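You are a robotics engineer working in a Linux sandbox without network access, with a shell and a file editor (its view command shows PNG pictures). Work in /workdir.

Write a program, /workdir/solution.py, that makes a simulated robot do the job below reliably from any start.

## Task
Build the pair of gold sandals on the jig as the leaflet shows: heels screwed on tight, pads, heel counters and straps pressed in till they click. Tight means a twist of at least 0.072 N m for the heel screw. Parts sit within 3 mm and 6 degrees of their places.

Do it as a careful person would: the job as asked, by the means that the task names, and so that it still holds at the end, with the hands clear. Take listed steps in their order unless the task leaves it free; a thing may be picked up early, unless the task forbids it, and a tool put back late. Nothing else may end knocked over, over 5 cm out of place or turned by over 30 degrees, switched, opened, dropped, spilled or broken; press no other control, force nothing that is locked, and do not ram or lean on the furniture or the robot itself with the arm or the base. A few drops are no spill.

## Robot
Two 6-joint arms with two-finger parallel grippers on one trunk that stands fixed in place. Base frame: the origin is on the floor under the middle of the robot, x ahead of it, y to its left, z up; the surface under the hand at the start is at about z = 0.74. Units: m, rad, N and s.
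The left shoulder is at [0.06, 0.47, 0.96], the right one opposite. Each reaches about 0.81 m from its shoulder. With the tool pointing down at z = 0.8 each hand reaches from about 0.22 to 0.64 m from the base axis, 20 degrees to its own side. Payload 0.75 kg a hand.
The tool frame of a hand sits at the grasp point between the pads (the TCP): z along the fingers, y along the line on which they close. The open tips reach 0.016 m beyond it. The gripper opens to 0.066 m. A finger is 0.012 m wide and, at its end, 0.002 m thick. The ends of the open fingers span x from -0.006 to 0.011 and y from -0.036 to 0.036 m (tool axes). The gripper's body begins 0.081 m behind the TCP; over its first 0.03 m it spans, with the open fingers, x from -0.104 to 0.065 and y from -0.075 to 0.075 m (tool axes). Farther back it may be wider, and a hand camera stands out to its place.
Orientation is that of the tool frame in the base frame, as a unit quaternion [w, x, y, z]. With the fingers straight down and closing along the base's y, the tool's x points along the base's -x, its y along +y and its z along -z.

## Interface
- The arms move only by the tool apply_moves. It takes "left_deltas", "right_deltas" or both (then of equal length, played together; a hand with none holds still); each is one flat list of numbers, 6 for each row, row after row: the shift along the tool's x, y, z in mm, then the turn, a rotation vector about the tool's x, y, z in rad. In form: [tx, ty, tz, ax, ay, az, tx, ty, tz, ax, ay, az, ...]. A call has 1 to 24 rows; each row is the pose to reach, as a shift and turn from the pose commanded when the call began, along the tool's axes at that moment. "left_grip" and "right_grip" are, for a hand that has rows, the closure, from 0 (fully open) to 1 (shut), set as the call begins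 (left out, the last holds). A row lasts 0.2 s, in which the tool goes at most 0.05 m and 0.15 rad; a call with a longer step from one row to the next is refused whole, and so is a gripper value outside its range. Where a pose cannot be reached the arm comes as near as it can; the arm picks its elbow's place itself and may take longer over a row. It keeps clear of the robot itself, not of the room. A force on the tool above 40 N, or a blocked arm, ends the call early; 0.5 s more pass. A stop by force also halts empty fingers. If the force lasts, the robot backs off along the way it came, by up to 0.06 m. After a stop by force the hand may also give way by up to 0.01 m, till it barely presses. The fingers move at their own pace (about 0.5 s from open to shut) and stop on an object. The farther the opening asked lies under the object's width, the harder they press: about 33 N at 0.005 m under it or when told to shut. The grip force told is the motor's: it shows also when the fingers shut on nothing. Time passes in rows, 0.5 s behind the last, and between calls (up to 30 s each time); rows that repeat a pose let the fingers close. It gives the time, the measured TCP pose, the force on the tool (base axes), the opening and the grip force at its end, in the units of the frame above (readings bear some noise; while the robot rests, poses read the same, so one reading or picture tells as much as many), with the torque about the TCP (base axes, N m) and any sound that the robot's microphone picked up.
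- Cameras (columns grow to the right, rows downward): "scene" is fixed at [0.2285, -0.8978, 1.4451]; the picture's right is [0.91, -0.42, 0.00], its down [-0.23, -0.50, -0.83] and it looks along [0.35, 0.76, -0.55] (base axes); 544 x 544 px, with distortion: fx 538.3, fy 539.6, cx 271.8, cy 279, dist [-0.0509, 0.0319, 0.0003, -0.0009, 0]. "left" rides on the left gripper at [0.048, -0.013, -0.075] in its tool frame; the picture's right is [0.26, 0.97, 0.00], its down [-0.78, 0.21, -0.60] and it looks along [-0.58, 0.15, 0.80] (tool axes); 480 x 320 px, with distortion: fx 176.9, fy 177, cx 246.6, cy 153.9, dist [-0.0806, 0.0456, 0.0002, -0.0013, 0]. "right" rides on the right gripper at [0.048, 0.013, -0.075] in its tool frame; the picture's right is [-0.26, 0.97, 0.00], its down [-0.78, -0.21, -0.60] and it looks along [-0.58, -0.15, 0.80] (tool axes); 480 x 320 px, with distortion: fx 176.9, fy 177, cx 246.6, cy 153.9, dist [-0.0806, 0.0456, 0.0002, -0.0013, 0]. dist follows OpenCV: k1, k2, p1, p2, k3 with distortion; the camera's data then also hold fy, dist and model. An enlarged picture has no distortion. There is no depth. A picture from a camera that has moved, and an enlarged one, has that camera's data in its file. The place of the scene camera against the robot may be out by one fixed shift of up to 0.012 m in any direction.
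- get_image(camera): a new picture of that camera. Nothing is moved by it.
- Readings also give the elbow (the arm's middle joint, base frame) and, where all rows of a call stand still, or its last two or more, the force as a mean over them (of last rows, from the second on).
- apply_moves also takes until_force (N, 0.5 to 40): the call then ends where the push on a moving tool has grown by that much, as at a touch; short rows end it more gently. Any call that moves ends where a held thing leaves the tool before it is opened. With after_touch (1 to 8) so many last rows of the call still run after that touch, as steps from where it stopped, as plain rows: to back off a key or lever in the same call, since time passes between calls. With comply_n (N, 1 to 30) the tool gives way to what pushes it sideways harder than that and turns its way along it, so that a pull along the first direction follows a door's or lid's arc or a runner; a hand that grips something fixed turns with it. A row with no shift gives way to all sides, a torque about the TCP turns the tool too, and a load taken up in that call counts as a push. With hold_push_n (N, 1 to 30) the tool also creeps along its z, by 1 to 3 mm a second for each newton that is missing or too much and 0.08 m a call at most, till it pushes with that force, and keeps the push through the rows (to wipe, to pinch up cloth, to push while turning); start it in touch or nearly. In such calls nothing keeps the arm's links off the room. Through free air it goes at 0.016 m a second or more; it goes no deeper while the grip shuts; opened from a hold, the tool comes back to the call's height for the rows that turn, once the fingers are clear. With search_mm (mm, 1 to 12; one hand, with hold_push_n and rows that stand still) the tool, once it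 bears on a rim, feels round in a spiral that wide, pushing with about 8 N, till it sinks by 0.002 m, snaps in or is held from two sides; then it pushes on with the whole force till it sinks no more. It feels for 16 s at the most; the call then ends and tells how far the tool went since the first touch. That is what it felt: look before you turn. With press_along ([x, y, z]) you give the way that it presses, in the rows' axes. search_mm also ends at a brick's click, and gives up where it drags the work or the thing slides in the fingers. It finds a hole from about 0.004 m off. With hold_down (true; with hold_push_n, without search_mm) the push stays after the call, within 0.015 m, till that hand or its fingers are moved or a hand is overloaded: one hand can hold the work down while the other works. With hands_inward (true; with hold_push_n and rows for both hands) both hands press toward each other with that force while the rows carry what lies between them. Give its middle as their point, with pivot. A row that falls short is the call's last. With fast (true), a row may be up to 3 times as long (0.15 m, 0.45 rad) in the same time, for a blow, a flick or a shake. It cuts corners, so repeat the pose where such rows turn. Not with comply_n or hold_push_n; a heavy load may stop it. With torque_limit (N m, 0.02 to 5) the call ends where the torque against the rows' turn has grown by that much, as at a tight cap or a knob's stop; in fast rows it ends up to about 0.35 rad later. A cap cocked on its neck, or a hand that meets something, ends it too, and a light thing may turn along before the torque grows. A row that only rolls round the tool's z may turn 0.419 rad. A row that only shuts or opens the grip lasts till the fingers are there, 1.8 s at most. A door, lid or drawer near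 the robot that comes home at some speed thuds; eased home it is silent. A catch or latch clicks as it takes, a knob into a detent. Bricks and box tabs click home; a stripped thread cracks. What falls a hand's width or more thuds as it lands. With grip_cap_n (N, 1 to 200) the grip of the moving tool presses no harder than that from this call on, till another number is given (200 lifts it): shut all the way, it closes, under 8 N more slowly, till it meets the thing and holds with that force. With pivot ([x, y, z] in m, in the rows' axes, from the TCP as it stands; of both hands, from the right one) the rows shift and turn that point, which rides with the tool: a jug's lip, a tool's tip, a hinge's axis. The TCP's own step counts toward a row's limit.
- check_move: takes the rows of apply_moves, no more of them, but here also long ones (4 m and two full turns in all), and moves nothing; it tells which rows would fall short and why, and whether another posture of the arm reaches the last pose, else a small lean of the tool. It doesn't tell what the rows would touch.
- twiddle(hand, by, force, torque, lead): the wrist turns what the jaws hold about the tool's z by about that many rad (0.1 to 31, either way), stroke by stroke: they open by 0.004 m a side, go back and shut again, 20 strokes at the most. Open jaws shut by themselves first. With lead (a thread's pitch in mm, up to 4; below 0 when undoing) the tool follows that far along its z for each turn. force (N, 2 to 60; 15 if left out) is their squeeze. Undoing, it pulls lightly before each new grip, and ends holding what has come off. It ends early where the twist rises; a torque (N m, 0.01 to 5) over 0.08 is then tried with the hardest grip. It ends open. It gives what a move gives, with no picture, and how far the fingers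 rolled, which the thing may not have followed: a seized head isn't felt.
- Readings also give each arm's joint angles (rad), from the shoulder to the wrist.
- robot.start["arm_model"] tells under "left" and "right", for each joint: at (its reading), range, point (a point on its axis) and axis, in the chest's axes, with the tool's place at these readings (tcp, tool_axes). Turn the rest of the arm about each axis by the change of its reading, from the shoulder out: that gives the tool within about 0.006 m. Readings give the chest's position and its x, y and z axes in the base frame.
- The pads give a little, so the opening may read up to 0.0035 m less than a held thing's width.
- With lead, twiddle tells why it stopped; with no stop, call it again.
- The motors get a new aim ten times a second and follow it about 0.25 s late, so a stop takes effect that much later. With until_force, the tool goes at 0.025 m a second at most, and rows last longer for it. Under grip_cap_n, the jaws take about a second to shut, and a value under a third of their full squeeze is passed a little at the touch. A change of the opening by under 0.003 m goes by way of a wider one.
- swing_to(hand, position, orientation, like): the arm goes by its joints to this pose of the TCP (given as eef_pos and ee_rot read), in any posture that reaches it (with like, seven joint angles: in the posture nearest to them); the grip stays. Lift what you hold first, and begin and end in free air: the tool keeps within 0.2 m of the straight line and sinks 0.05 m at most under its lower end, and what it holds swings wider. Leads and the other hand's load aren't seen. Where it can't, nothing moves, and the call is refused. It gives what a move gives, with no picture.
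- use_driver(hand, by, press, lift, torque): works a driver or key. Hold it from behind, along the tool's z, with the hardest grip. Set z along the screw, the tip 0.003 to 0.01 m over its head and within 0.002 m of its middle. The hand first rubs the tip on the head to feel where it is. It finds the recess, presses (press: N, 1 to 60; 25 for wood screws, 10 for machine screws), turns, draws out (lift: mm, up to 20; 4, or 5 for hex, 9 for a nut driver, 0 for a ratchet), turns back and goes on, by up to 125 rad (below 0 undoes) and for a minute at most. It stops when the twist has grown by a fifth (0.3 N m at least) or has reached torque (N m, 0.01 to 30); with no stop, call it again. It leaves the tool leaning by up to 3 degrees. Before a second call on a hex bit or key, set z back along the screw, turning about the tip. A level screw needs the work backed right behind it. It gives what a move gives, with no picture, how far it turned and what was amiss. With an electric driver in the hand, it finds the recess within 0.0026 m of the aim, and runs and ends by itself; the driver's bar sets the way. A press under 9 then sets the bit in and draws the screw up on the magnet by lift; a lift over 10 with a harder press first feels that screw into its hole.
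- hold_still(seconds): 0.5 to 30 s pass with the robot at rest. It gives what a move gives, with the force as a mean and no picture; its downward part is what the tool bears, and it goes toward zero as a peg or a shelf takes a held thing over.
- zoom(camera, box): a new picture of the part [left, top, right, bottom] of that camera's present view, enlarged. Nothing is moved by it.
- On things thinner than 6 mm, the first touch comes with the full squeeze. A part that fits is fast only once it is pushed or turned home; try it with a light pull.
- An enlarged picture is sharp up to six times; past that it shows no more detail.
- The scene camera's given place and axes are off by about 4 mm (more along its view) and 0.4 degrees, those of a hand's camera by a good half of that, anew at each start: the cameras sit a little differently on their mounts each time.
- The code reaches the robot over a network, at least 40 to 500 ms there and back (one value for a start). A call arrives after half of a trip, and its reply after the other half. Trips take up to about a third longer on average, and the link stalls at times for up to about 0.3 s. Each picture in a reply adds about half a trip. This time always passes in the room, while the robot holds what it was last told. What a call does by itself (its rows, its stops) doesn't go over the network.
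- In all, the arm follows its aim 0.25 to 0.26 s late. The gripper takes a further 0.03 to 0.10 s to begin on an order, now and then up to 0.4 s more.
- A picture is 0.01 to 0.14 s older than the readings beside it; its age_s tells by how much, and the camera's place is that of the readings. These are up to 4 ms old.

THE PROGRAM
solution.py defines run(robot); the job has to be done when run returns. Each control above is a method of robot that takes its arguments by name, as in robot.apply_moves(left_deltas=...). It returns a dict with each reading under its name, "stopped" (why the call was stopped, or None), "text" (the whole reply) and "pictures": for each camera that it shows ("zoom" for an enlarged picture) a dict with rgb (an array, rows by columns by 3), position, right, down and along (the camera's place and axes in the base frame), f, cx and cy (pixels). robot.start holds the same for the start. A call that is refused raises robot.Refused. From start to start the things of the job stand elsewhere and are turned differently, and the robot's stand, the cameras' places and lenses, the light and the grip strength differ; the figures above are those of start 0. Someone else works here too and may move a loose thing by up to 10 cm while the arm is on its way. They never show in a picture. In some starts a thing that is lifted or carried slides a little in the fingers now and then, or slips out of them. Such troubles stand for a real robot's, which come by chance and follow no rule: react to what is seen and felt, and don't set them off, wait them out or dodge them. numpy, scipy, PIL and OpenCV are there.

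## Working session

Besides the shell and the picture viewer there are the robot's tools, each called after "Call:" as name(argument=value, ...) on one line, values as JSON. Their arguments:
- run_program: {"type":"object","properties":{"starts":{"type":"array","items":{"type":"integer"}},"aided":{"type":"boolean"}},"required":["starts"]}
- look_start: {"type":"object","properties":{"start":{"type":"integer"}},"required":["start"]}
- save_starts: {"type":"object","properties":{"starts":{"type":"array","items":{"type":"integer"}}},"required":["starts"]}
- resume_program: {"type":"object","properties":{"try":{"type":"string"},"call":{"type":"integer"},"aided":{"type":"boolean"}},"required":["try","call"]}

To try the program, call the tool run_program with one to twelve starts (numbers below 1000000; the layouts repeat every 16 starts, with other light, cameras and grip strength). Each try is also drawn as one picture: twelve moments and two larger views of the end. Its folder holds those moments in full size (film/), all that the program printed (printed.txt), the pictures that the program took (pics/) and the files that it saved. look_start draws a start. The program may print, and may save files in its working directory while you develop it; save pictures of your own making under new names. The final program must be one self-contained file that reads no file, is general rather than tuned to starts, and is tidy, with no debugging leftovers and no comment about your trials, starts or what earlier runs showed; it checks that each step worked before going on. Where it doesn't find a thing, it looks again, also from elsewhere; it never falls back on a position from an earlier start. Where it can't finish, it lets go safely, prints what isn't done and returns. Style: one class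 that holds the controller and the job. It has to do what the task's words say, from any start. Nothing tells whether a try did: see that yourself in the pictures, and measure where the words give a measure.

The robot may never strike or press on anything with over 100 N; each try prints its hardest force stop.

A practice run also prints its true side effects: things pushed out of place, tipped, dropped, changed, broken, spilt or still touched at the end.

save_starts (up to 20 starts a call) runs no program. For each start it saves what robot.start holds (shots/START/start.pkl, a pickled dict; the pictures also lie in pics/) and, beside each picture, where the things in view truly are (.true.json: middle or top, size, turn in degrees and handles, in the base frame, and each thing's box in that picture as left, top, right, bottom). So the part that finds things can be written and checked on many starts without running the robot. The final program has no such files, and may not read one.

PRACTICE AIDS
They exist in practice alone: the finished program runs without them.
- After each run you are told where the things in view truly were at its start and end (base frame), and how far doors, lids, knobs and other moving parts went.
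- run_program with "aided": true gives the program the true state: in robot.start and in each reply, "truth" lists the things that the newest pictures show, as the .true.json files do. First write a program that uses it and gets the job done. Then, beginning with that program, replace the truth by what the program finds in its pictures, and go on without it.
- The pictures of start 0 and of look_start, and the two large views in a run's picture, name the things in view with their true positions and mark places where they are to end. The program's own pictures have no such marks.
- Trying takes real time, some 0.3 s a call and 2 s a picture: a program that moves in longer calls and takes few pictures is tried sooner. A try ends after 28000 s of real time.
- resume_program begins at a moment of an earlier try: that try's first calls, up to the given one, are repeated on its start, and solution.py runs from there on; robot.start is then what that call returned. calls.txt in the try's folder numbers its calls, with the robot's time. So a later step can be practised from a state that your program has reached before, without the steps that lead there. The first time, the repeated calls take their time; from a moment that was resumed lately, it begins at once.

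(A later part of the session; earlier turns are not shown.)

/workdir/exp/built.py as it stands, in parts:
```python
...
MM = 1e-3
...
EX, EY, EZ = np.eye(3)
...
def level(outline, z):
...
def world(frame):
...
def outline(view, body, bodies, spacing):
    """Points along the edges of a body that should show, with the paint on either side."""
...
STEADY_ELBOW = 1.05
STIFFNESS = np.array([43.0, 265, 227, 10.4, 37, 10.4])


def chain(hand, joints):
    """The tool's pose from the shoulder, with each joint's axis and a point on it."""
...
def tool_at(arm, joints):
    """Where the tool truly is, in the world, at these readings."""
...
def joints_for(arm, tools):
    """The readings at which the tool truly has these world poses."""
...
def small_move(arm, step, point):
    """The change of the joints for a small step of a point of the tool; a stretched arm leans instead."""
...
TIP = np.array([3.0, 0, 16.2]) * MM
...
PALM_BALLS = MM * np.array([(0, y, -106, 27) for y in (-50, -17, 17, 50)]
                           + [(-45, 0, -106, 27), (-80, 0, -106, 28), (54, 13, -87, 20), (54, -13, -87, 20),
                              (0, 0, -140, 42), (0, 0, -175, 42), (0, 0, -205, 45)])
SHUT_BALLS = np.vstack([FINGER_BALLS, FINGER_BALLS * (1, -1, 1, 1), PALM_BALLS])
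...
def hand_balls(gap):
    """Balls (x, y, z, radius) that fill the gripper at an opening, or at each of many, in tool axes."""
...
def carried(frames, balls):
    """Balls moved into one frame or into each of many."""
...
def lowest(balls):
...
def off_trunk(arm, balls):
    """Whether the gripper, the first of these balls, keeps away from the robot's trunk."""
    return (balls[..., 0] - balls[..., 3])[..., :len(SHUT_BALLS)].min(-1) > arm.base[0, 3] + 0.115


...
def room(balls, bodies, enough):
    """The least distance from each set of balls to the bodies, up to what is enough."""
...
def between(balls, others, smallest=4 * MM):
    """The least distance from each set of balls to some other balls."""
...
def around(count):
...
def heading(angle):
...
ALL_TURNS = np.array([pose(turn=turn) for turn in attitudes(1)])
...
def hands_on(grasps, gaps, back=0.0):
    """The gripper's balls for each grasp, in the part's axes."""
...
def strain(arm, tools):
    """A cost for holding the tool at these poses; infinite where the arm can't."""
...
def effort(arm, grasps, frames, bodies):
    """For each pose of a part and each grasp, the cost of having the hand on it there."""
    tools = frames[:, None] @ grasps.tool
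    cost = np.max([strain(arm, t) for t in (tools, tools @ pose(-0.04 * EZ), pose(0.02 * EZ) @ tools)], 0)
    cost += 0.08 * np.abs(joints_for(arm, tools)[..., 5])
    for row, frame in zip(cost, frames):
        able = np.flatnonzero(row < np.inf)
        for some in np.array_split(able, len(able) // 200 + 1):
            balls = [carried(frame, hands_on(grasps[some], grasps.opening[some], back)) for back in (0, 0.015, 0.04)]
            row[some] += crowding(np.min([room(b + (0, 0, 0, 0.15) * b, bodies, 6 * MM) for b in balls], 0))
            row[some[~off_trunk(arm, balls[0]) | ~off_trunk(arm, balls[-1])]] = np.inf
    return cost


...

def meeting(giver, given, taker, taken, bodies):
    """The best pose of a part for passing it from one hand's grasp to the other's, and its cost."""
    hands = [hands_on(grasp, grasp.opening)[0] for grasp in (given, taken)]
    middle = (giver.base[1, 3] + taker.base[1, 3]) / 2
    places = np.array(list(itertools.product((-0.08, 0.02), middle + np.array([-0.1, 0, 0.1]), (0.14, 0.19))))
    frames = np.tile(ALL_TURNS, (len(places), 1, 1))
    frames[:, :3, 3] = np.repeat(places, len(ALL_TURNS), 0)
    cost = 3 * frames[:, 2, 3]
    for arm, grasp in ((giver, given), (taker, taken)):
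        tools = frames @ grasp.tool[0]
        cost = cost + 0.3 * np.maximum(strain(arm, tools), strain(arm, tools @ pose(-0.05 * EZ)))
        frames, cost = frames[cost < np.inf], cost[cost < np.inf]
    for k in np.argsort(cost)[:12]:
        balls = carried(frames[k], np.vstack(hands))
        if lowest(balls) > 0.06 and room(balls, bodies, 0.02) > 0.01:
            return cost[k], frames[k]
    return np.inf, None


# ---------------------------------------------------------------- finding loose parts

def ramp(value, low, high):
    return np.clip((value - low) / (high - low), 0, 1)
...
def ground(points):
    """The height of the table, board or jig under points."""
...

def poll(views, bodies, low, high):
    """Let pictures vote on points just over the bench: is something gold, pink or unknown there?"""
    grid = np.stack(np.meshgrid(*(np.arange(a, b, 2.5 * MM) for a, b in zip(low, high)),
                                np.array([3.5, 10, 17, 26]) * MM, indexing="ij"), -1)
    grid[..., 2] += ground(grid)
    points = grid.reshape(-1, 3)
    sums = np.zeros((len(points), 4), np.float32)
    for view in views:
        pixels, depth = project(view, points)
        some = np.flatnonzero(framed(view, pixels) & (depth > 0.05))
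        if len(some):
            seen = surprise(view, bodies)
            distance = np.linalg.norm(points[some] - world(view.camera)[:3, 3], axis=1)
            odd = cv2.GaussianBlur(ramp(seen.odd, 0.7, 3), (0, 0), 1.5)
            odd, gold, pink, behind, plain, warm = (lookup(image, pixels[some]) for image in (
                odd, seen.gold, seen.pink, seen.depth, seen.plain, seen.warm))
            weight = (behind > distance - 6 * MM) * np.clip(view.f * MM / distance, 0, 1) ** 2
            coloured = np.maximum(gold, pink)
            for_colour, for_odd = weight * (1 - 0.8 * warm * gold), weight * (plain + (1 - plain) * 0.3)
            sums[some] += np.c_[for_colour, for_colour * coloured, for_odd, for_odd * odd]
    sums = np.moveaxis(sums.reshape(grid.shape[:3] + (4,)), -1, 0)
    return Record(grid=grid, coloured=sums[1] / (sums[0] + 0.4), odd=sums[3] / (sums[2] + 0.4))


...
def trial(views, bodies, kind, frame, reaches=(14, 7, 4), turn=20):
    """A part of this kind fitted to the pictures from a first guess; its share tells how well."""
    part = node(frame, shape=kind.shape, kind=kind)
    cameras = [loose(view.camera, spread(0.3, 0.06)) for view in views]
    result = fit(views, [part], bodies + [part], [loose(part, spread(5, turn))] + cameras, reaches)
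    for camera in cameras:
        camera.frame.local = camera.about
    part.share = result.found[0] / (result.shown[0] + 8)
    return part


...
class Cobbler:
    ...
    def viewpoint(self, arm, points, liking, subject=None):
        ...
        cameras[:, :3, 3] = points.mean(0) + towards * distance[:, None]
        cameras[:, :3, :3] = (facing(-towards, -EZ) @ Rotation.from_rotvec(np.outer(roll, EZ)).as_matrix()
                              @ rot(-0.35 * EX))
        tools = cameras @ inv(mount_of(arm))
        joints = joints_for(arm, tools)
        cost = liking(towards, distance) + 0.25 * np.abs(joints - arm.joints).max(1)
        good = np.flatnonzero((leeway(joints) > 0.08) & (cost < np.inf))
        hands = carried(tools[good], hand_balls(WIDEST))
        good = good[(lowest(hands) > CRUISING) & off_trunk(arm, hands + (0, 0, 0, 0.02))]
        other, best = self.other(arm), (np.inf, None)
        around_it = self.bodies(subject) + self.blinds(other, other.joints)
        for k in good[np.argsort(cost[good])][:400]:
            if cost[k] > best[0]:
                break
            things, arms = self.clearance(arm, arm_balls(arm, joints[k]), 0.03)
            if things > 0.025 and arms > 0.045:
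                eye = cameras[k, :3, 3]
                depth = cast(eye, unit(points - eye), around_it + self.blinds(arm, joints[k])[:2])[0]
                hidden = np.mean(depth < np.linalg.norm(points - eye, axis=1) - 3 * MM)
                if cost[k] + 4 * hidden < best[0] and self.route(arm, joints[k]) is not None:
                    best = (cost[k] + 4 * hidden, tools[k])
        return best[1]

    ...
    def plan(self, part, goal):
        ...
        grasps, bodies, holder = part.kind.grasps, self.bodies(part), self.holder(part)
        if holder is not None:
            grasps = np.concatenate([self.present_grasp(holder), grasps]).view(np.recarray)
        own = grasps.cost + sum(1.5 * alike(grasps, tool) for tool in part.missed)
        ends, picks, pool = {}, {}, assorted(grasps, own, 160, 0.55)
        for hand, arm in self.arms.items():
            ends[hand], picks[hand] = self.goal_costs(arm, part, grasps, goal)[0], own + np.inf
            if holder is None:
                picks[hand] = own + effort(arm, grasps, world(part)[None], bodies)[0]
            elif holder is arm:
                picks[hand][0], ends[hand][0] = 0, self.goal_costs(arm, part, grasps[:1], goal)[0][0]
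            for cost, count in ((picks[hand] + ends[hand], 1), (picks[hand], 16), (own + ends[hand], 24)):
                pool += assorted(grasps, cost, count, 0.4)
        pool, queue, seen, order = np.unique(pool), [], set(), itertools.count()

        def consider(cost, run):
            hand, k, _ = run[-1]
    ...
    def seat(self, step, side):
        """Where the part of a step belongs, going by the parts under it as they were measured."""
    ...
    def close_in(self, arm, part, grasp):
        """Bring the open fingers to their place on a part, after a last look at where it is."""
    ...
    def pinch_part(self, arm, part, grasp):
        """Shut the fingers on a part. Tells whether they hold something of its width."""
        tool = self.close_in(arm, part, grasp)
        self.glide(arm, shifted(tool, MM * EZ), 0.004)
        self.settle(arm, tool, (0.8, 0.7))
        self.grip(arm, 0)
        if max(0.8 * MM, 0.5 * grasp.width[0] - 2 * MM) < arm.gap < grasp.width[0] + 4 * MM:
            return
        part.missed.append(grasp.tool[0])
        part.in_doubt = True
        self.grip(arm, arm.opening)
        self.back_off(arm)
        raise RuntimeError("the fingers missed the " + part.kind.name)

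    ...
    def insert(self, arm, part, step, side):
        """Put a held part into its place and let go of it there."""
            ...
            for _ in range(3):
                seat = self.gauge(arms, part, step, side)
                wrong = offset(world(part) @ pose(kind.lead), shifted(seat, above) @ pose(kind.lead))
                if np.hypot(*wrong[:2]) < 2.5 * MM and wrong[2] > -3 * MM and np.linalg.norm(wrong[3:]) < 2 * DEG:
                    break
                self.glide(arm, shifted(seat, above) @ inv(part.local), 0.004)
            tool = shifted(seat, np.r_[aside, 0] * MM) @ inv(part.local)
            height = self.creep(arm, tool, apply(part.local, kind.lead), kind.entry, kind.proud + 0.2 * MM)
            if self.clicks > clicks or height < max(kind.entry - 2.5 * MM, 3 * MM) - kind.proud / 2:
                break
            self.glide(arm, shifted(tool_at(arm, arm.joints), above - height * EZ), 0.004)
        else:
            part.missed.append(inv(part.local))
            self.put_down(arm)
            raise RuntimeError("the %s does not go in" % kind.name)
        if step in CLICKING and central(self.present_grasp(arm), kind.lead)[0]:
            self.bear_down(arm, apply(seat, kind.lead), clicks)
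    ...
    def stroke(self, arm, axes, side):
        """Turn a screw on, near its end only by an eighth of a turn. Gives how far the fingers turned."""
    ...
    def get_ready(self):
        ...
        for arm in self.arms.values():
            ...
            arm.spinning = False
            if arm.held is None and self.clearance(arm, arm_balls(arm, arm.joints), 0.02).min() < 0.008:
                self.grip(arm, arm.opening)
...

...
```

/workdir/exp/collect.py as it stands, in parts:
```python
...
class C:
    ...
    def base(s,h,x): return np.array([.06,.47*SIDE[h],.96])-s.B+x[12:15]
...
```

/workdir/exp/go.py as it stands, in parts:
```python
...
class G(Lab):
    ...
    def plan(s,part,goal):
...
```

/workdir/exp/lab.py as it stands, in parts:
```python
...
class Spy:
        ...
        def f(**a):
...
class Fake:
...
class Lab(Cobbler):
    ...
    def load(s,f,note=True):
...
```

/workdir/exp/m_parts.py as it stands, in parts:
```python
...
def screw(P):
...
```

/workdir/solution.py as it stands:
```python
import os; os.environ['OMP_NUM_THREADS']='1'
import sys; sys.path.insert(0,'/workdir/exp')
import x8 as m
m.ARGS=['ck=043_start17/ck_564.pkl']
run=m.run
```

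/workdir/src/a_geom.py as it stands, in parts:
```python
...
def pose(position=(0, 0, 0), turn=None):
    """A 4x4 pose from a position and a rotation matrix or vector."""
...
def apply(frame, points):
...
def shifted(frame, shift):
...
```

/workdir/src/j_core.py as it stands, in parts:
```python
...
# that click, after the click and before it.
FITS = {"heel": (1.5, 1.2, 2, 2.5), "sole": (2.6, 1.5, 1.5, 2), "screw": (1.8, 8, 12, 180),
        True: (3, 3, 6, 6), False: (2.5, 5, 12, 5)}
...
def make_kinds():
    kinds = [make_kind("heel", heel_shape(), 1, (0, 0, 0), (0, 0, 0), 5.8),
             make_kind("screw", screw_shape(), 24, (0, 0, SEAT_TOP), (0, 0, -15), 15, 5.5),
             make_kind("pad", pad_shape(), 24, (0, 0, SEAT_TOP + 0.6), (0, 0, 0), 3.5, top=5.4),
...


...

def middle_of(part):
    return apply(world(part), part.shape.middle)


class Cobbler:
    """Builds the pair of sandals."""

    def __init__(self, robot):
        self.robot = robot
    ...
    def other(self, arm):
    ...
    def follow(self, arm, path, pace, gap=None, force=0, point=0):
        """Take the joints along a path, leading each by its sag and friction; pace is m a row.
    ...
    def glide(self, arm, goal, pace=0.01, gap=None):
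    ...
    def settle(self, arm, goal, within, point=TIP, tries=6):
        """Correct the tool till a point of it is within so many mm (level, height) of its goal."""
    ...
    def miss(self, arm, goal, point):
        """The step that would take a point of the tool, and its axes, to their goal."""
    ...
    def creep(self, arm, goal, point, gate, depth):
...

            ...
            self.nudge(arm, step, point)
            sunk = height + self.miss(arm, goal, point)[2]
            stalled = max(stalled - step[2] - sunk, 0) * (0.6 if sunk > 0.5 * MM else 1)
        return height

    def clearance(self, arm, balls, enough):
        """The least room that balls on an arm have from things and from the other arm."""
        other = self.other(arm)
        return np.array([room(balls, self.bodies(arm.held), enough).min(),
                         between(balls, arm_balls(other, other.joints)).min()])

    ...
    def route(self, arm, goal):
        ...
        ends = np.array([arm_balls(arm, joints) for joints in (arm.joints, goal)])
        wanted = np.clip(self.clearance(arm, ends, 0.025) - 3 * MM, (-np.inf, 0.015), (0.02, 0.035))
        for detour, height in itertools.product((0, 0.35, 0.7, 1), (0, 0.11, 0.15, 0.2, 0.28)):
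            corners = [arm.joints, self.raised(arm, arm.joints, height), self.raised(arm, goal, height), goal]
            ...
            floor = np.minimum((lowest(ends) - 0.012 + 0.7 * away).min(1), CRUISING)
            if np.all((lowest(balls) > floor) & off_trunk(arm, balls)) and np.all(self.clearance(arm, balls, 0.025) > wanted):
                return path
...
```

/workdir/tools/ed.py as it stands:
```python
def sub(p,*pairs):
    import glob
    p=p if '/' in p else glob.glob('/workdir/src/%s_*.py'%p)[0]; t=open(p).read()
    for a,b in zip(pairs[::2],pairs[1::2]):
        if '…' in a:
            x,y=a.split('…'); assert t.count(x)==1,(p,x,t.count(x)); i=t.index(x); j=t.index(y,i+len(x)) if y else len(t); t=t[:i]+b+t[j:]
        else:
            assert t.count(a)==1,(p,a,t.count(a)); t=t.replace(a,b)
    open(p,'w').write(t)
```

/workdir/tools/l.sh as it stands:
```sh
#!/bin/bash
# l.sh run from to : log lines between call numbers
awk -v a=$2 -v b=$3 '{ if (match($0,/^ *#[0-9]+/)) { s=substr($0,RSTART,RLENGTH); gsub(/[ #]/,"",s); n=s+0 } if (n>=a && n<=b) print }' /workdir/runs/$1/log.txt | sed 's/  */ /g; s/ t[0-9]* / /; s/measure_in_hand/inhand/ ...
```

View /workdir/tmp/a.png

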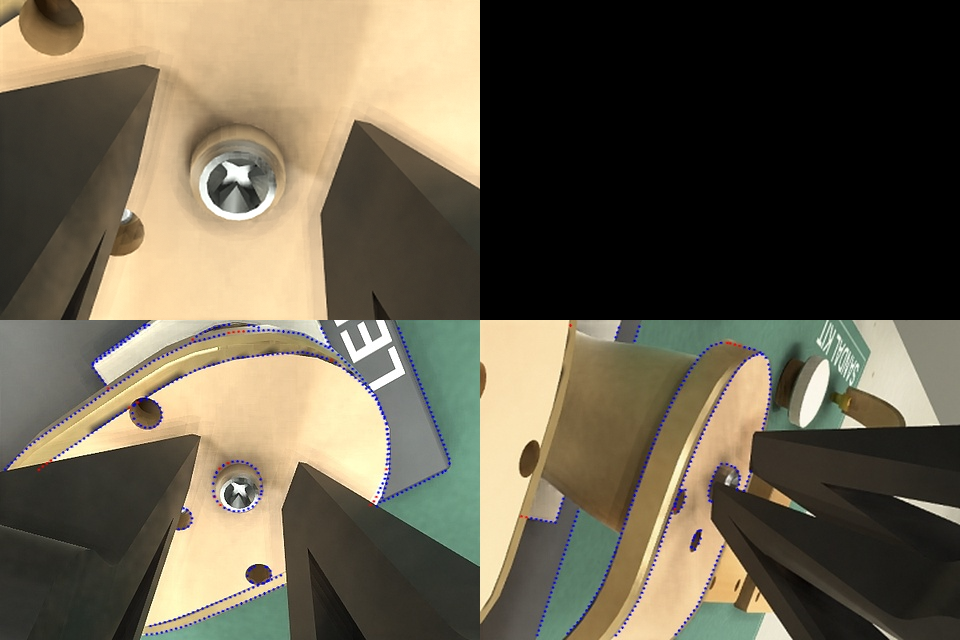

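```bash
cd /workdir && python - <<'EOF'
import sys; sys.path.insert(0,'tools')
from ed import sub
sub('j','''# The point between the fingertips that goes onto a screw.
SPINDLE = np.array([0.8, 0, 16.2]) * MM''','''# The point between the fingertips that goes onto a screw, and its height between strokes.
SPINDLE, OVER_HEAD = np.array([0.5, 0, 16.2]) * MM, 8 * MM''')
EOF
tools/l.sh 043_start12 415 700 190 | grep -v "meas\|push" | head -60; tools/l.sh 043_start7 1340 1420 200 | head -40
```

```text
#415 sits sole right [0.1 0. 0. -0.1 -0. 0.1] True ([16, -55, 43], -90.0, 0)
#415 STEP screw ['left', 'right']
#415 plan screw inf 
#415 plan screw 1.0 l9/t23
#415 plan screw 1.0 l9/t23
#415 plan screw inf 
#415 plan screw 1.0 l9/t23
#429 pinch left screw gap 7.7 of 9.0 32.8 [-1.6 -2. -2.3]
#464 creep 21 (-0.7 1.1 12.0|-0)(-0.6 0.9 11.9|-0)(-0.8 0.9 10.7|1)(-0.7 0.6 9.6|2)(0.3 -1.1 9.9|2)(0.1 -1.2 7.7|2)(0.3 -1.7 6.8|2)(-0.0 -2.2 6.7|5)(0.9 -3.3 7.1|7)
Mishap: the screw is not seen where it should be
#469 MISHAP ['advance', 'advance', 'insert', 'check', 'gauge', 'gauge']
#476 examine [-74. -58. 72.] None
#507 examine [-70. -161. 19.] None
#515 examine [-45. -31. 27.] None
#521 examine [-2. -33. 27.] None
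#528 examine [-112. -38. 27.] None
#535 examine [-112. 59. 27.] None
#541 examine [-50. -108. 19.] None
#549 examine [0. 37. 27.] ('screw', ([-51., 52., 27.]), 'up -0.70')
#549 STEP screw ['left', 'right']
#549 plan screw inf 
#549 plan screw inf 
#549 plan screw inf 
#549 plan screw inf 
#549 plan screw inf 
Mishap: no way to bring the screw to its place
#549 MISHAP ['advance', 'advance', 'fetch']
#556 examine [63. 496. 2.] ('screw', ([64., 501., 3.]), 'up 0.10')
#556 STEP screw ['left', 'right']
#556 plan screw inf 
#556 plan screw inf 
#556 plan screw inf 
#556 plan screw inf 
#556 plan screw inf 
Mishap: no way to bring the screw to its place
#556 MISHAP ['advance', 'advance', 'fetch']
#563 examine [62. 495. 2.] ('screw', ([63., 501., 3.]), 'up 0.17')
#563 STEP screw ['left', 'right']
#563 plan screw inf 
#563 plan screw inf 
#563 plan screw inf 
#563 plan screw inf 
#563 plan screw inf 
Mishap: no way to bring the screw to its place
#563 MISHAP ['advance', 'advance', 'fetch']
#570 examine [62. 496. 2.] ('screw', ([63., 499., -0.]), 'up 0.78')
#570 STEP screw ['left', 'right']
#570 plan screw inf 
#570 plan screw inf 
#570 plan screw inf 
#570 plan screw inf 
#570 plan screw inf 
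Mishap: no way to bring the screw to its place
#570 MISHAP ['advance', 'advance', 'fetch']
#1355 examine [-48. 288. 29.] None
#1362 examine [-143. 405. 20.] ('bow', ([-157., 387., 12.]), 'up 0.26')
#1362 STEP bow ['left', 'right']
#1362 plan bow 4.7 l13/t90>r56/t34
#1362 plan bow 0.3 r56/t0
#1362 plan bow 1.0 r56/t23
#1362 plan bow 4.1 l13/t90>r56/t11
#1362 plan bow 4.7 l13/t90>r56/t34
#1364 meas close_in 1 0.87 [0. 0.2 0.1 0.2 -0.3 -0.2]
#1372 pinch left bow gap 11.0 of 13.0 32.1 [0.1 0.8 -0. ]
#1375 meas inhand 1 0.90 [-0.3 -0.2 0.3 -0.5 0. -0.2]
#1375 plan bow 3.9 l11/t90>r56/t34
#1378 meas inhand 1 0.80 [0.6 0.4 0.3 -0.3 -0.5 0.8]
#1378 pinch right bow gap 36.0 of 56.4 0.1 [-124.5 269.4 37.7]
Mishap: no clear way for the right arm
#1378 MISHAP ['advance', 'advance', 'fetch', 'hand_over', 'pinch_part', 'pinch_part', 'close_in', 'approach', 'travel']
#1378 STEP bow ['left', 'right']
#1378 plan bow 3.9 l11/t91>r56/t34
#1378 plan bow 0.3 r56/t0
#1378 plan bow 1.0 r56/t23
#1378 plan bow 3.4 l11/t91>r56/t11
#1378 plan bow 3.9 l11/t91>r56/t34
#1380 meas inhand 1 0.78 [-0. 0. 0. -0.1 0.5 -0.3]
#1380 pinch right bow gap 36.0 of 56.4 0.0 [-127.8 270.5 37.2]
Mishap: no clear way for the right arm
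#1380 MISHAP ['advance', 'advance', 'fetch', 'hand_over', 'pinch_part', 'pinch_part', 'close_in', 'approach', 'travel']
#1380 STEP bow ['left', 'right']
#1380 plan bow 3.9 l11/t90>r56/t34
#1380 plan bow 0.3 r56/t0
#1380 plan bow 1.0 r56/t23
#1380 plan bow 3.4 l11/t90>r56/t11
#1380 plan bow 3.9 l11/t90>r56/t34
#1382 meas inhand 1 0.80 [-0. -0.1 -0. -0.1 0. 0.1]
#1382 pinch right bow gap 36.0 of 56.4 0.0 [-125.6 269.1 37.5]
Mishap: no clear way for the right arm
#1382 MISHAP ['advance', 'advance', 'fetch', 'hand_over', 'pinch_part', 'pinch_part', 'close_in', 'approach', 'travel']
#1382 STEP bow ['left', 'right']
#1382 plan bow 3.9 l11/t90>r56/t34
#1382 plan bow 0.3 r56/t0
#1382 plan bow 1.0 r56/t23
```

```bash
cd /workdir && ls runs/043_start12/v | tr '\n' ' ' | cut -c1-1500; python tools/mont.py tmp/a.png 1 0.7 runs/043_start12/v/{549,556,570}_ex.jpg; tools/l.sh 043_start12 415 470 190 | grep  "meas"; cd exp; python trk.py 043_start12 415 420 432 left
```

```text
121_ex.jpg 128_ex.jpg 135_ex.jpg 142_ex.jpg 149_ex.jpg 155_ex.jpg 162_ex.jpg 170_ex.jpg 177_ex.jpg 183_ex.jpg 190_ex.jpg 197_ex.jpg 199_heel.jpg 208_heel.jpg 211_heel.jpg 215_heel.jpg 240_heel.jpg 242_heel.jpg 255_heel.jpg 258_heel.jpg 262_heel.jpg 272_heel.jpg 274_heel.jpg 278_heel.jpg 303_heel.jpg 305_leftsole.jpg 327_ex.jpg 329_leftsole.jpg 339_leftsole.jpg 342_leftsole.jpg 348_leftsole.jpg 353_leftsole.jpg 372_leftsole.jpg 374_rightsole.jpg 384_rightsole.jpg 387_rightsole.jpg 393_rightsole.jpg 415_rightsole.jpg 418_screw.jpg 432_screw.jpg 435_screw.jpg 439_screw.jpg 442_screw.jpg 469_screw.jpg 476_ex.jpg 507_ex.jpg 515_ex.jpg 521_ex.jpg 528_ex.jpg 535_ex.jpg 541_ex.jpg 549_ex.jpg 556_ex.jpg 563_ex.jpg 570_ex.jpg 
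#415 meas gauge 4 0.95 [-0.3 -0.8 -0.1 0. 0. 0.3]
#418 meas close_in 1 0.90 [0.4 0.1 0.1 -0.3 -0.3 0.1]
#432 meas inhand 1 0.87 [0.3 1.4 -0.3 -3.7 -0.9 -1.2]
#435 meas inhand 1 0.89 [0.3 0. 0.1 1.2 0.6 3.4]
#439 meas gauge 2 0.89 [0.1 0.3 0.9 -0.9 0.1 -1.7]
#442 meas gauge 2 0.90 [-0.2 -0.1 0.4 0.3 -0. -0.3]
#469 meas gauge 2 0.55 [0. 0. 0. 0. 0. 0.]
420 3 j3 1.096 j6 0.5 [ -4 -36   2  -4  -4] [174.7 252.4  28.4] ln 22.8 g21.9 [-1.0, -0.1, -0.6]
421 3 j3 1.094 j6 0.5 [ -1 -35   0   5  -5] [175.5 255.7  29. ] ln 22.8 g21.9 [2.9, -1.7, -0.8]
422 8 j3 1.050 j6 0.5 [  2 -38  -1   2  -4] [181.  256.9  12.9] ln 22.6 g21.9 [4.9, -1.7, -2.0]
423 3 j3 1.049 j6 0.5 [ -1 -36  -7   0   7] [181.1 254.5  12.4] ln 23.0 g21.9 [-1.5, -0.4, -1.3]
424 3 j3 1.051 j6 0.5 [ -1 -28 -13   4   5] [180.4 255.2  14.9] ln 23.1 g21.9 [8.2, -2.9, -0.2]
425 3 j3 1.054 j6 0.5 [ -2 -30 -21   2  11] [178.5 254.7  11.7] ln 22.9 g21.9 [8.3, -4.2, -1.3]
426 3 j3 1.057 j6 0.5 [  1 -30 -16   4   3] [179.2 257.5  12.5] ln 22.9 g21.9 [1.9, 0.0, -1.0]
427 3 j3 1.054 j6 0.5 [ -3 -31 -11  -5  -2] [178.8 253.6  13.6] ln 22.7 g21.9 [-7.2, 2.4, -1.1]
428 3 j3 1.051 j6 0.5 [  1 -33  -2   4  -7] [182.  256.8  16.2] ln 22.9 g21.9 [2.1, -0.5, -0.9]
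429 5 j3 1.051 j6 0.5 [  1 -32  -2   6  -7] [182.1 256.8  16.4] ln 23.0 g7.7 [2.8, -0.5, -0.6]
430 9 j3 1.045 j6 0.5 [ -1 -31  -7  -2  -4] [182.2 256.8  29.6] ln 23.0 g8.0 [-1.9, 1.3, -0.4]
431 7 j3 1.034 j6 0.5 [ -2 -26 -12  -4  -1] [181.7 255.9  64.3] ln 23.1 g8.0 [-2.7, 0.5, -1.1]
```

View /workdir/tmp/a.png

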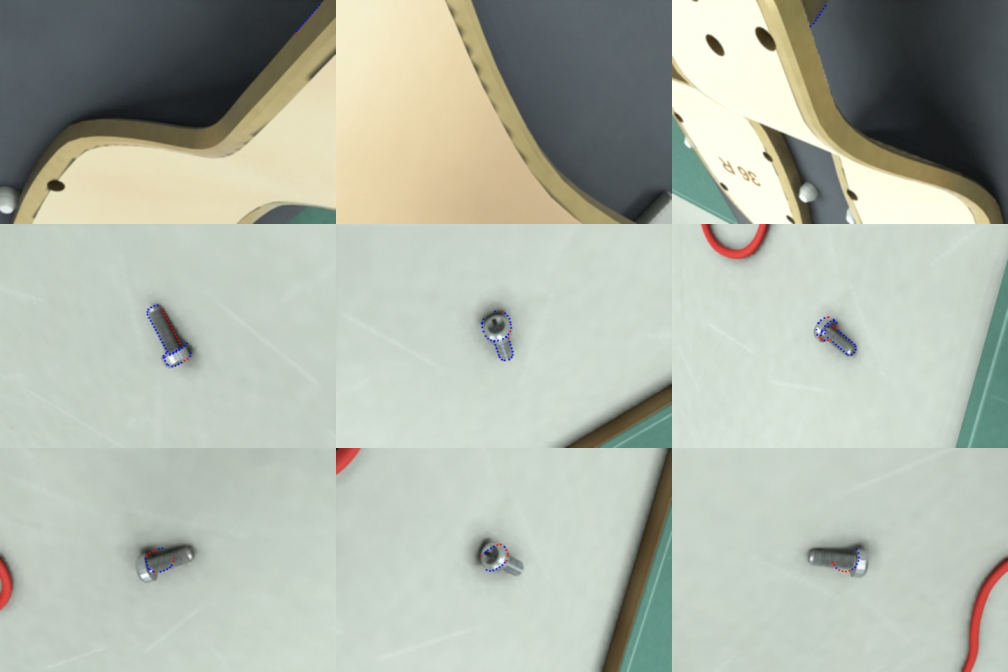

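```bash
cd /workdir && grep -h " pinch " runs/043_start*/log.txt | sed 's/\[/ /; s/\]/ /' | awk '$10>5{printf "%s:%.1f/%.1f ", $5,sqrt($11*$11+$12*$12),$13}'; echo; sed -n 98,128p src/d_vision.py; sed -n 192,230p src/d_vision.py; sed -n 14,33p src/c_models.py
```

```text
heel:1.0/-0.2 heel:0.7/-0.5 left:32.3/0.7 right:32.9/-0.5 screw:0.3/-0.4 screw:0.5/0.6 pad:1.1/-0.4 pad:0.3/0.5 pad:0.7/0.2 pad:1.3/0.0 pad:0.9/3.2 pad:0.4/-0.4 counter:0.5/0.1 counter:0.2/-0.0 wide:1.7/-0.5 wide:1.2/-1.2 wide:1.1/0.4 bow:0.3/0.1 bow:0.6/0.9 bow:0.5/-1.1 bow:0.5/-0.2 heel:0.3/-0.2 heel:1.9/1.1 heel:0.6/-0.3 left:32.9/0.2 left:33.0/0.0 right:33.1/-0.2 screw:2.6/-2.3 heel:1.7/-0.6 heel:0.5/-0.2 heel:0.6/-0.6 left:32.9/0.0 right:32.5/-0.5 screw:0.7/-0.6 screw:0.9/-0.6 pad:0.1/0.1 pad:1.1/-0.4 counter:0.1/0.1 counter:0.6/-0.4 wide:0.3/-0.3 wide:0.9/-0.7 bow:0.1/-0.3 bow:1.6/-1.5 heel:0.8/0.2 heel:0.1/-0.8 left:19.4/0.4 right:20.1/-0.6 screw:0.8/-0.3 screw:0.8/-0.7 pad:0.2/0.1 pad:0.9/-0.3 counter:2.3/-1.5 counter:0.3/-0.4 wide:0.3/-0.8 wide:0.2/-0.7 bow:4.0/-0.7 bow:0.2/-0.0 heel:0.9/-0.5 heel:0.5/0.0 left:24.0/-0.2 right:24.5/-0.7 screw:0.5/-0.4 screw:0.2/-0.0 pad:0.8/-0.3 pad:0.5/-0.8 counter:1.3/-1.2 counter:1.0/-0.4 counter:0.1/-0.6 wide:0.5/-0.2 wide:0.7/-0.4 bow:0.6/-1.0 bow:0.2/-0.3 heel:1.8/-1.1 heel:0.5/-0.6 left:30.7/-0.1 right:30.7/-0.5 screw:0.4/-0.5 screw:1.2/-1.1 heel:0.5/-0.5 heel:0.9/-1.0 heel:0.7/1.0 left:31.8/-0.3 left:32.0/-0.8 right:32.2/1.0 screw:0.8/0.1 screw:0.3/-0.7 pad:1.7/-1.1 pad:0.1/-0.2 pad:0.3/0.6 pad:0.5/0.2 counter:0.5/-0.7 counter:0.2/-0.7 wide:0.9/-0.3 wide:1.2/-0.2 bow:0.2/-0.3 bow:0.8/0.1 heel:0.4/0.8 heel:1.2/0.6 heel:1.0/1.2 heel:0.4/0.4 left:31.9/-0.2 right:31.9/-1.3 screw:0.5/0.0 screw:0.5/-0.1 pad:0.4/0.3 pad:0.9/0.1 pad:1.5/-0.1 pad:0.8/0.6 pad:1.5/0.6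 pad:0.6/0.5 counter:0.9/-0.5 counter:1.8/1.2 wide:0.8/0.0 wide:0.2/-0.9 wide:1.0/0.2 wide:0.4/-0.0 wide:1.2/0.4 wide:0.1/0.3 bow:0.7/-0.7 bow:0.8/-0.0 
def outline(view, body, bodies, spacing):
    """Points along the edges of a body that should show, with the paint on either side."""
    shape, frame = body.shape, world(body)
    eye = world(view.camera)[:3, 3]
    facing = (shape.normals @ apply(inv(frame), eye) > shape.planes)[shape.pair]
    rim = facing[:, 0] != facing[:, 1]
    edges = np.flatnonzero(rim | (shape.sharp & facing[:, 0]))
    a, b = apply(frame, shape.points)[shape.ends[edges].T]
    cuts = np.ceil(np.linalg.norm(b - a, axis=1) / 0.01 + 1e-9).astype(int)
    edge = np.repeat(np.arange(len(edges)), cuts)
    share = 1 / cuts[edge]
    begin = (np.arange(len(edge)) - (np.cumsum(cuts) - cuts)[edge]) * share
    (p, q), depth = project(view, a[edge] + (b - a)[edge] * np.array([begin, begin + share])[..., None])
    shown = (depth.min(0) > 0.02) & (framed(view, p) | framed(view, q))
    length = np.linalg.norm(q - p, axis=1) * shown
    marks = np.arange(spacing / 2, length.sum(), max(spacing, length.sum() / 500))
    k = np.searchsorted(np.cumsum(length), marks)
    along = begin[k] + share[k] * (1 - (np.cumsum(length)[k] - marks) / length[k])
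    points = a[edge[k]] + (b - a)[edge[k]] * along[:, None]
    pixels, depth = project(view, points)
    normals = unit(q - p)[k] @ [[0, 1], [-1, 0]]
    probes = pixels + np.array([0, -2.2, 2.2])[:, None, None] * normals
    reach, paint, _ = (v.reshape(3, -1) for v in cast(*sight(view, probes), bodies + view.blinds))
    distance = np.linalg.norm(points - eye, axis=1)
    keep = (framed(view, pixels, 4) & (reach[0] > distance - 0.6 * MM)
            & (reach[1:].min(0) > distance - 0.012 - 12 * depth / view.f))
    return Record(view=view, body=body, points=apply(inv(frame), points[keep]), pixels=pixels[keep],
                  normals=normals[keep], paint=paint[1:, keep], scale=view.f / depth[keep],
                  edge=edges[edge[k]][keep], along=along[keep])


def fit(views, targets, bodies, free, reaches=(10, 4)):
    """Move the free frames till the targets' edges lie on the edges in the pictures.

    Gives, for each target, the share of its outline that was found and how many points showed,
    and for each free frame the covariance that is left.
    """
    size = 6 * len(free)
    for reach in reaches:
        traces = [outline(view, body, bodies, 4 if reach < 8 else 6)
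                  for view in views for body in targets]
        traces = [find_edges(trace, reach) for trace in traces if len(trace.points)]
        for blur in np.geomspace(reach / 2, max(reach / 7, 0.6), 5):
            normal, right = np.zeros((size, size)), np.zeros(size)
            for k, item in enumerate(free):
                block = slice(6 * k, 6 * k + 6)
                normal[block, block] = item.information
                right[block] = item.information @ offset(item.about, item.frame.local)
            for trace in traces:
                seen = edge_errors(trace, blur)
                rows = np.zeros((len(seen.error), size))
                for k, item in enumerate(free):
                    sign = (among(item.frame, lineage(trace.body))
                            - among(item.frame, lineage(trace.view.camera)))
                    if sign:
                        rows[:, 6 * k:6 * k + 6] = sign * levers(item.frame, seen.points, seen.pull)
                weight = 0.5 * seen.sure * trace.trust / seen.spread ** 2
                normal += rows.T @ (rows * weight[:, None])
                right += rows.T @ (weight * seen.error)
            for item, step in zip(free, np.linalg.solve(normal, right).reshape(-1, 6)):
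                item.frame.local = nudged(item.frame.local, step)
    found, shown = np.zeros((2, len(targets)))
    for trace in traces:
        k = next(k for k, body in enumerate(targets) if body is trace.body)
        found[k] += np.sum(np.minimum(edge_errors(trace, 0.8).sure / 0.7, 1) * trace.trust)
        shown[k] += trace.trust.sum()
    covariance = np.linalg.inv(normal)
    return Record(share=found / np.maximum(shown, 1), shown=shown, found=found, traces=traces,
                  covariance=[covariance[k:k + 6, k:k + 6] for k in range(0, size, 6)])

def table_shape():
    """The bench, with the wall behind it and the space that belongs to the next work place."""
    return mesh(box((-200, -570, -30), (500, 1500, 0), TABLE), box((480, -570, 0), (500, 1500, 800), ANY),
                box((290, 555, 0), (480, 1500, 130), ANY))


def board_shape():
    pieces = [slab(rounded(0, 0, 339.4, 839.2, 0, 1), 0, MAT_TOP, BROWN, MAT)]
    holders = [(-30, 375, 18, 67, -30, 24.5)]
    for side in (1, -1):
        holders += [(120, side * 285, 18, 67, 120, 24.5), (40, side * 285, 18, 79, 40, 30.5),
                    (-49, side * 285, 46, 59, -35, 20.5)]
        pieces.append(slab(rounded(-76, side * 180, 28.5, 27.5, 2, 3), MAT_TOP, 54, BROWN, WOOD))
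        pieces.append(slab(circle(-125, side * 285, 9.8), MAT_TOP, 17, BROWN, WOOD))
    for x, y, length, width, hole_x, hole_y in holders:
        pieces.append(slab(rounded(x, y, length, width, 3.4), MAT_TOP, 16.85, BROWN, WOOD))
        pieces += [hole(hole_x, y + side * hole_y, 16.9, 2.85) for side in (1, -1)]
    return mesh(*pieces)
```

```bash
cd /workdir && cat > tmp/e3.py <<'EOF'
import sys; sys.path.insert(0,'tools')
from ed import sub
sub('j','    def settle(self, arm…    def nudge','''    def settle(self, arm, goal, within, point=TIP, tries=12):
        """Correct the tool till a point of it is within so many mm (level, height) of its goal.

        The joints stick and slip, so those that are nearly right are left alone, and each try asks less.
        """
        for done in range(tries):
            wrong = self.miss(arm, goal, point)[:3] / MM
            if np.all((np.hypot(*wrong[:2]), abs(wrong[2])) < np.multiply(within, 1 + 0.13 * done)):
                return
            if np.abs(wrong).max() > 4:
                self.glide(arm, goal, 0.004)
            else:
                change = small_move(arm, self.miss(arm, goal, point), point)
                self.follow(arm, [arm.joints + change * (np.abs(change) > FINEST_STEP)], 0.004)

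''',
'(0, 0, -15), 15, 5.5)','(0, 0, -15), 15, 8)',
'"screw": (1.8, 8, 12, 180)','"screw": (2.8, 9, 15, 180)',
'''        wanted = np.clip(self.clearance(arm, ends, 0.025) - 3 * MM, (-np.inf, 0.015), (0.02, 0.035))
''','''        wanted = np.clip(self.clearance(arm, ends, 0.025) - 3 * MM, (-np.inf, 0.015, -0.03), (0.02, 0.035, 0))
''',
'if np.all((lowest(balls) > floor) & off_trunk(arm, balls)) and np.all(self.clearance(arm, balls, 0.025) > wanted):','if np.all(lowest(balls) > floor) and np.all(self.clearance(arm, balls, 0.025) > wanted):',
'''from things and from the other arm."""''','''from things, from the other arm and from the trunk."""''',
'''                         between(balls, arm_balls(other, other.joints)).min()])''','''                         between(balls, arm_balls(other, other.joints)).min(), off_trunk(arm, balls).min()])''')
sub('e','STIFFNESS = np.array([43.0, 265, 227, 10.4, 37, 10.4])','''STIFFNESS = np.array([43.0, 265, 227, 10.4, 37, 10.4])
FINEST_STEP = np.array([0.8, 0.6, 1.0, 2, 1.8, 3]) * 1e-3''')
sub('f','''    """Whether the gripper, the first of these balls, keeps away from the robot's trunk."""
    return (balls[..., 0] - balls[..., 3])[..., :len(SHUT_BALLS)].min(-1) > arm.base[0, 3] + 0.115''',
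'''    """The spare room between the robot's trunk and the gripper, which is the first of these balls."""
    return (balls[..., 0] - balls[..., 3])[..., :len(SHUT_BALLS)].min(-1) - arm.base[0, 3] - 0.115''',
'row[some[~off_trunk(arm, balls[0]) | ~off_trunk(arm, balls[-1])]] = np.inf','row[some[off_trunk(arm, np.array(balls)).min(0) < 0]] = np.inf',
'def meeting(giver…','''def meeting(giver, given, taker, taken, bodies):
    """The best pose of a part for passing it from one hand's grasp to the other's, and its cost."""
    middle = (giver.base[1, 3] + taker.base[1, 3]) / 2
    places = np.array(list(itertools.product((-0.08, 0.02), middle + np.linspace(-0.18, 0.18, 5), (0.14, 0.19))))
    frames = np.tile(ALL_TURNS, (len(places), 1, 1))
    frames[:, :3, 3] = np.repeat(places, len(ALL_TURNS), 0)
    cost = 3 * frames[:, 2, 3] + 0.25 * (np.abs(frames[:, 1, 3]) < 0.14)
    for arm, grasp in ((giver, given), (taker, taken)):
        for back in (0, 0.05):
            cost = cost + 0.15 * strain(arm, frames @ grasp.tool[0] @ pose(-back * EZ))
            frames, cost = frames[cost < np.inf], cost[cost < np.inf]
        spare = off_trunk(arm, carried(frames @ grasp.tool[0] @ pose(-0.055 * EZ), PALM_BALLS))
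        frames, cost = frames[spare > 0], cost[spare > 0]
    hands = np.vstack([hands_on(grasp, grasp.opening)[0] for grasp in (given, taken)])
    for k in np.argsort(cost)[:20]:
        balls = carried(frames[k], hands)
        links = [link_balls(arm, joints_for(arm, frames[k] @ grasp.tool[0]))
                 for arm, grasp in ((giver, given), (taker, taken))]
        if lowest(balls) > 0.06 and between(*links) > 0.04 and room(balls, bodies, 0.02) > 0.01:
            return cost[k], frames[k]
    return np.inf, None
''',
'def arm_balls(arm, joints):…def lowest','''def link_balls(arm, joints):
    """Balls that fill the arm from the shoulder to the wrist."""
    points = apply(shifted(arm.base, arm.bias[12:]), chain(arm.hand, joints + arm.bias[:6])[2])
    return level(np.vstack([np.linspace(points[0], points[2], 5), np.linspace(points[2], points[3], 8)]), 0.045)


def arm_balls(arm, joints):
    """Balls that fill the gripper, what that holds and the arm."""
    balls = hand_balls(arm.gap)
    if arm.held is not None:
        balls = np.vstack([balls, carried(arm.held.local, arm.held.shape.balls)])
    if arm.spinning:
        balls = np.vstack([balls] + [carried(pose(turn=EZ * angle), PALM_BALLS[5:6]) for angle in around(12)])
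    return np.vstack([carried(tool_at(arm, joints), balls), link_balls(arm, joints)])


''')
sub('k','& off_trunk(arm, hands + (0, 0, 0, 0.02))]','& (off_trunk(arm, hands) > 0.02)]',
'things, arms = self.clearance(','things, arms, _ = self.clearance(')
sub('m','self.clearance(arm, arm_balls(arm, arm.joints), 0.02).min() < 0.008','self.clearance(arm, arm_balls(arm, arm.joints), 0.02)[:2].min() < 0.008',
'- kind.proud / 2:','- kind.proud / 6:',
'''        """Shut the fingers on a part. Tells whether they hold something of its width."""
        tool = self.close_in(arm, part, grasp)''','''        """Shut the fingers on a part, and see that they hold something of its width."""
        part.missed.append(grasp.tool[0])
        tool = self.close_in(arm, part, grasp)''',
'''            return
        part.missed.append(grasp.tool[0])
        part.in_doubt = True''','''            part.missed.pop()
            return
        part.in_doubt = True''')
sub('l','''                picks[hand] = own + effort(arm, grasps, world(part)[None], bodies)[0]''','''                picks[hand] = own + effort(arm, grasps, resting(part)[None], bodies)[0]''')
sub('j','''def middle_of(part):
    return apply(world(part), part.shape.middle)
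''','''def middle_of(part):
    return apply(world(part), part.shape.middle)


def resting(part):
    """A part's pose, raised where it was measured to be sunk into the bench."""
    return shifted(world(part), np.clip(sunk(part) + MM, 0, 3.5 * MM) * EZ)
''','sunk = height + self.miss','gained = height + self.miss','step[2] - sunk, 0) * (0.6 if sunk > 0.5','step[2] - gained, 0) * (0.6 if gained > 0.5')
sub('g','def poll(views','''def sunk(part):
    """How deep a part would lie in the bench."""
    points = apply(world(part), part.shape.points)
    return np.max(np.min([ground(points + 3 * MM * heading(angle)) for angle in around(4)], 0) - points[:, 2])


def poll(views''',
'''    part.share = result.found[0] / (result.shown[0] + 8)
''','''    whole = sum(len(outline(view, part, [part], 4).points) for view in views)
    visible = sum(len(trace.points) for trace in result.traces) / max(whole, 1)
    part.share = result.found[0] / (result.shown[0] + 8) * ramp(visible, 0, 0.4) * ramp(sunk(part), 0.015, 0.004)
''')
EOF
python tmp/e3.py; python tools/build.py; cd exp; cat > t1.py <<'EOF'
from go import *
for R,ck,name,step,side in (('043_start12',556,'screw','screw','left'),('043_start12',563,'screw','screw','right'),('043_start7',1378,'bow','bow','left')):
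    s=G(Fake(int(R[9:])%16)); s.load(f'/workdir/runs/{R}/ck_{ck}.pkl',False)
    p=max([p for p in s.parts if p.kind.name==name],key=lambda p:world(p)[1,3]); t=time.time()
    c,run=s.plan(p,s.seat(step,side)); print(sunk(p)*1e3,[(f[:3,3]*1e3).round() for a,g,f in run],time.time()-t)
EOF
python t1.py
```

```text
#556 t0   plan screw 3.7 l9/t45
1.872515964225873 [array([ 64., 501.,   3.])] 1.8842663764953613
#563 t0   plan screw 3.0 l9/t45
1.5246114334213872 [array([ 63., 501.,   3.])] 1.8250281810760498
#1378 t0   plan bow 3.9 l11/t91>r56/t34
-120.11193715859777 [array([-78., 211., 139.]), array([-80., 290., 140.])] 1.8631887435913086
```

```bash
cd /workdir && grep -h "heard\|stopped" runs/043_start*/log.txt | sed 's/#[0-9]* //' | sed 's/[0-9.-]\+/N/g' | sort | uniq -c | sort -rn | cut -c1-260; grep -h "^Mishap" runs/043_start{4,10,13,17,22,7,3,12}/log.txt | sort | uniq -c
```

```text
     46    apply_moves: heard: snap
      9 Mishap: stopped in row N (left hand): the held thing left the tool; the commanded pose is now the measured one
      8    apply_moves: stopped in row N (left hand): the held thing left the tool; the commanded pose is now the measured one
      6 Mishap: stopped in row N (right hand): the held thing left the tool; the commanded pose is now the measured one
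      6    apply_moves: stopped in row N (right hand): the held thing left the tool; the commanded pose is now the measured one
      4    apply_moves: heard: pop
      1 Mishap: stopped in row N (left hand): the force on the tool passed its limit at N N (the readings are from after the stop); the commanded pose is now the measured one
      1    apply_moves: stopped in row N (left hand): the force on the tool passed its limit at N N (the readings are from after the stop); the commanded pose is now the measured one
      1    apply_moves: heard: thud | stopped in row N (left hand): the held thing left the tool; the commanded pose is now the measured one
      4 Mishap: no clear way for the right arm
      4 Mishap: no way to bring the screw to its place
      1 Mishap: stopped in row 1 (left hand): the force on the tool passed its limit at 40 N (the readings are from after the stop); the commanded pose is now the measured one
      1 Mishap: stopped in row 1 (left hand): the held thing left the tool; the commanded pose is now the measured one
      1 Mishap: stopped in row 1 (right hand): the held thing left the tool; the commanded pose is now the measured one
      3 Mishap: stopped in row 2 (left hand): the held thing left the tool; the commanded pose is now the measured one
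      5 Mishap: stopped in row 2 (right hand): the held thing left the tool; the commanded pose is now the measured one
      1 Mishap: stopped in row 22 (left hand): the held thing left the tool; the commanded pose is now the measured one
      2 Mishap: stopped in row 7 (left hand): the held thing left the tool; the commanded pose is now the measured one
      1 Mishap: stopped in row 8 (left hand): the held thing left the tool; the commanded pose is now the measured one
      1 Mishap: stopped in row 9 (left hand): the held thing left the tool; the commanded pose is now the measured one
      1 Mishap: the heel is not where it was
      1 Mishap: the screw does not sit right
      3 Mishap: the screw is not seen where it should be
```

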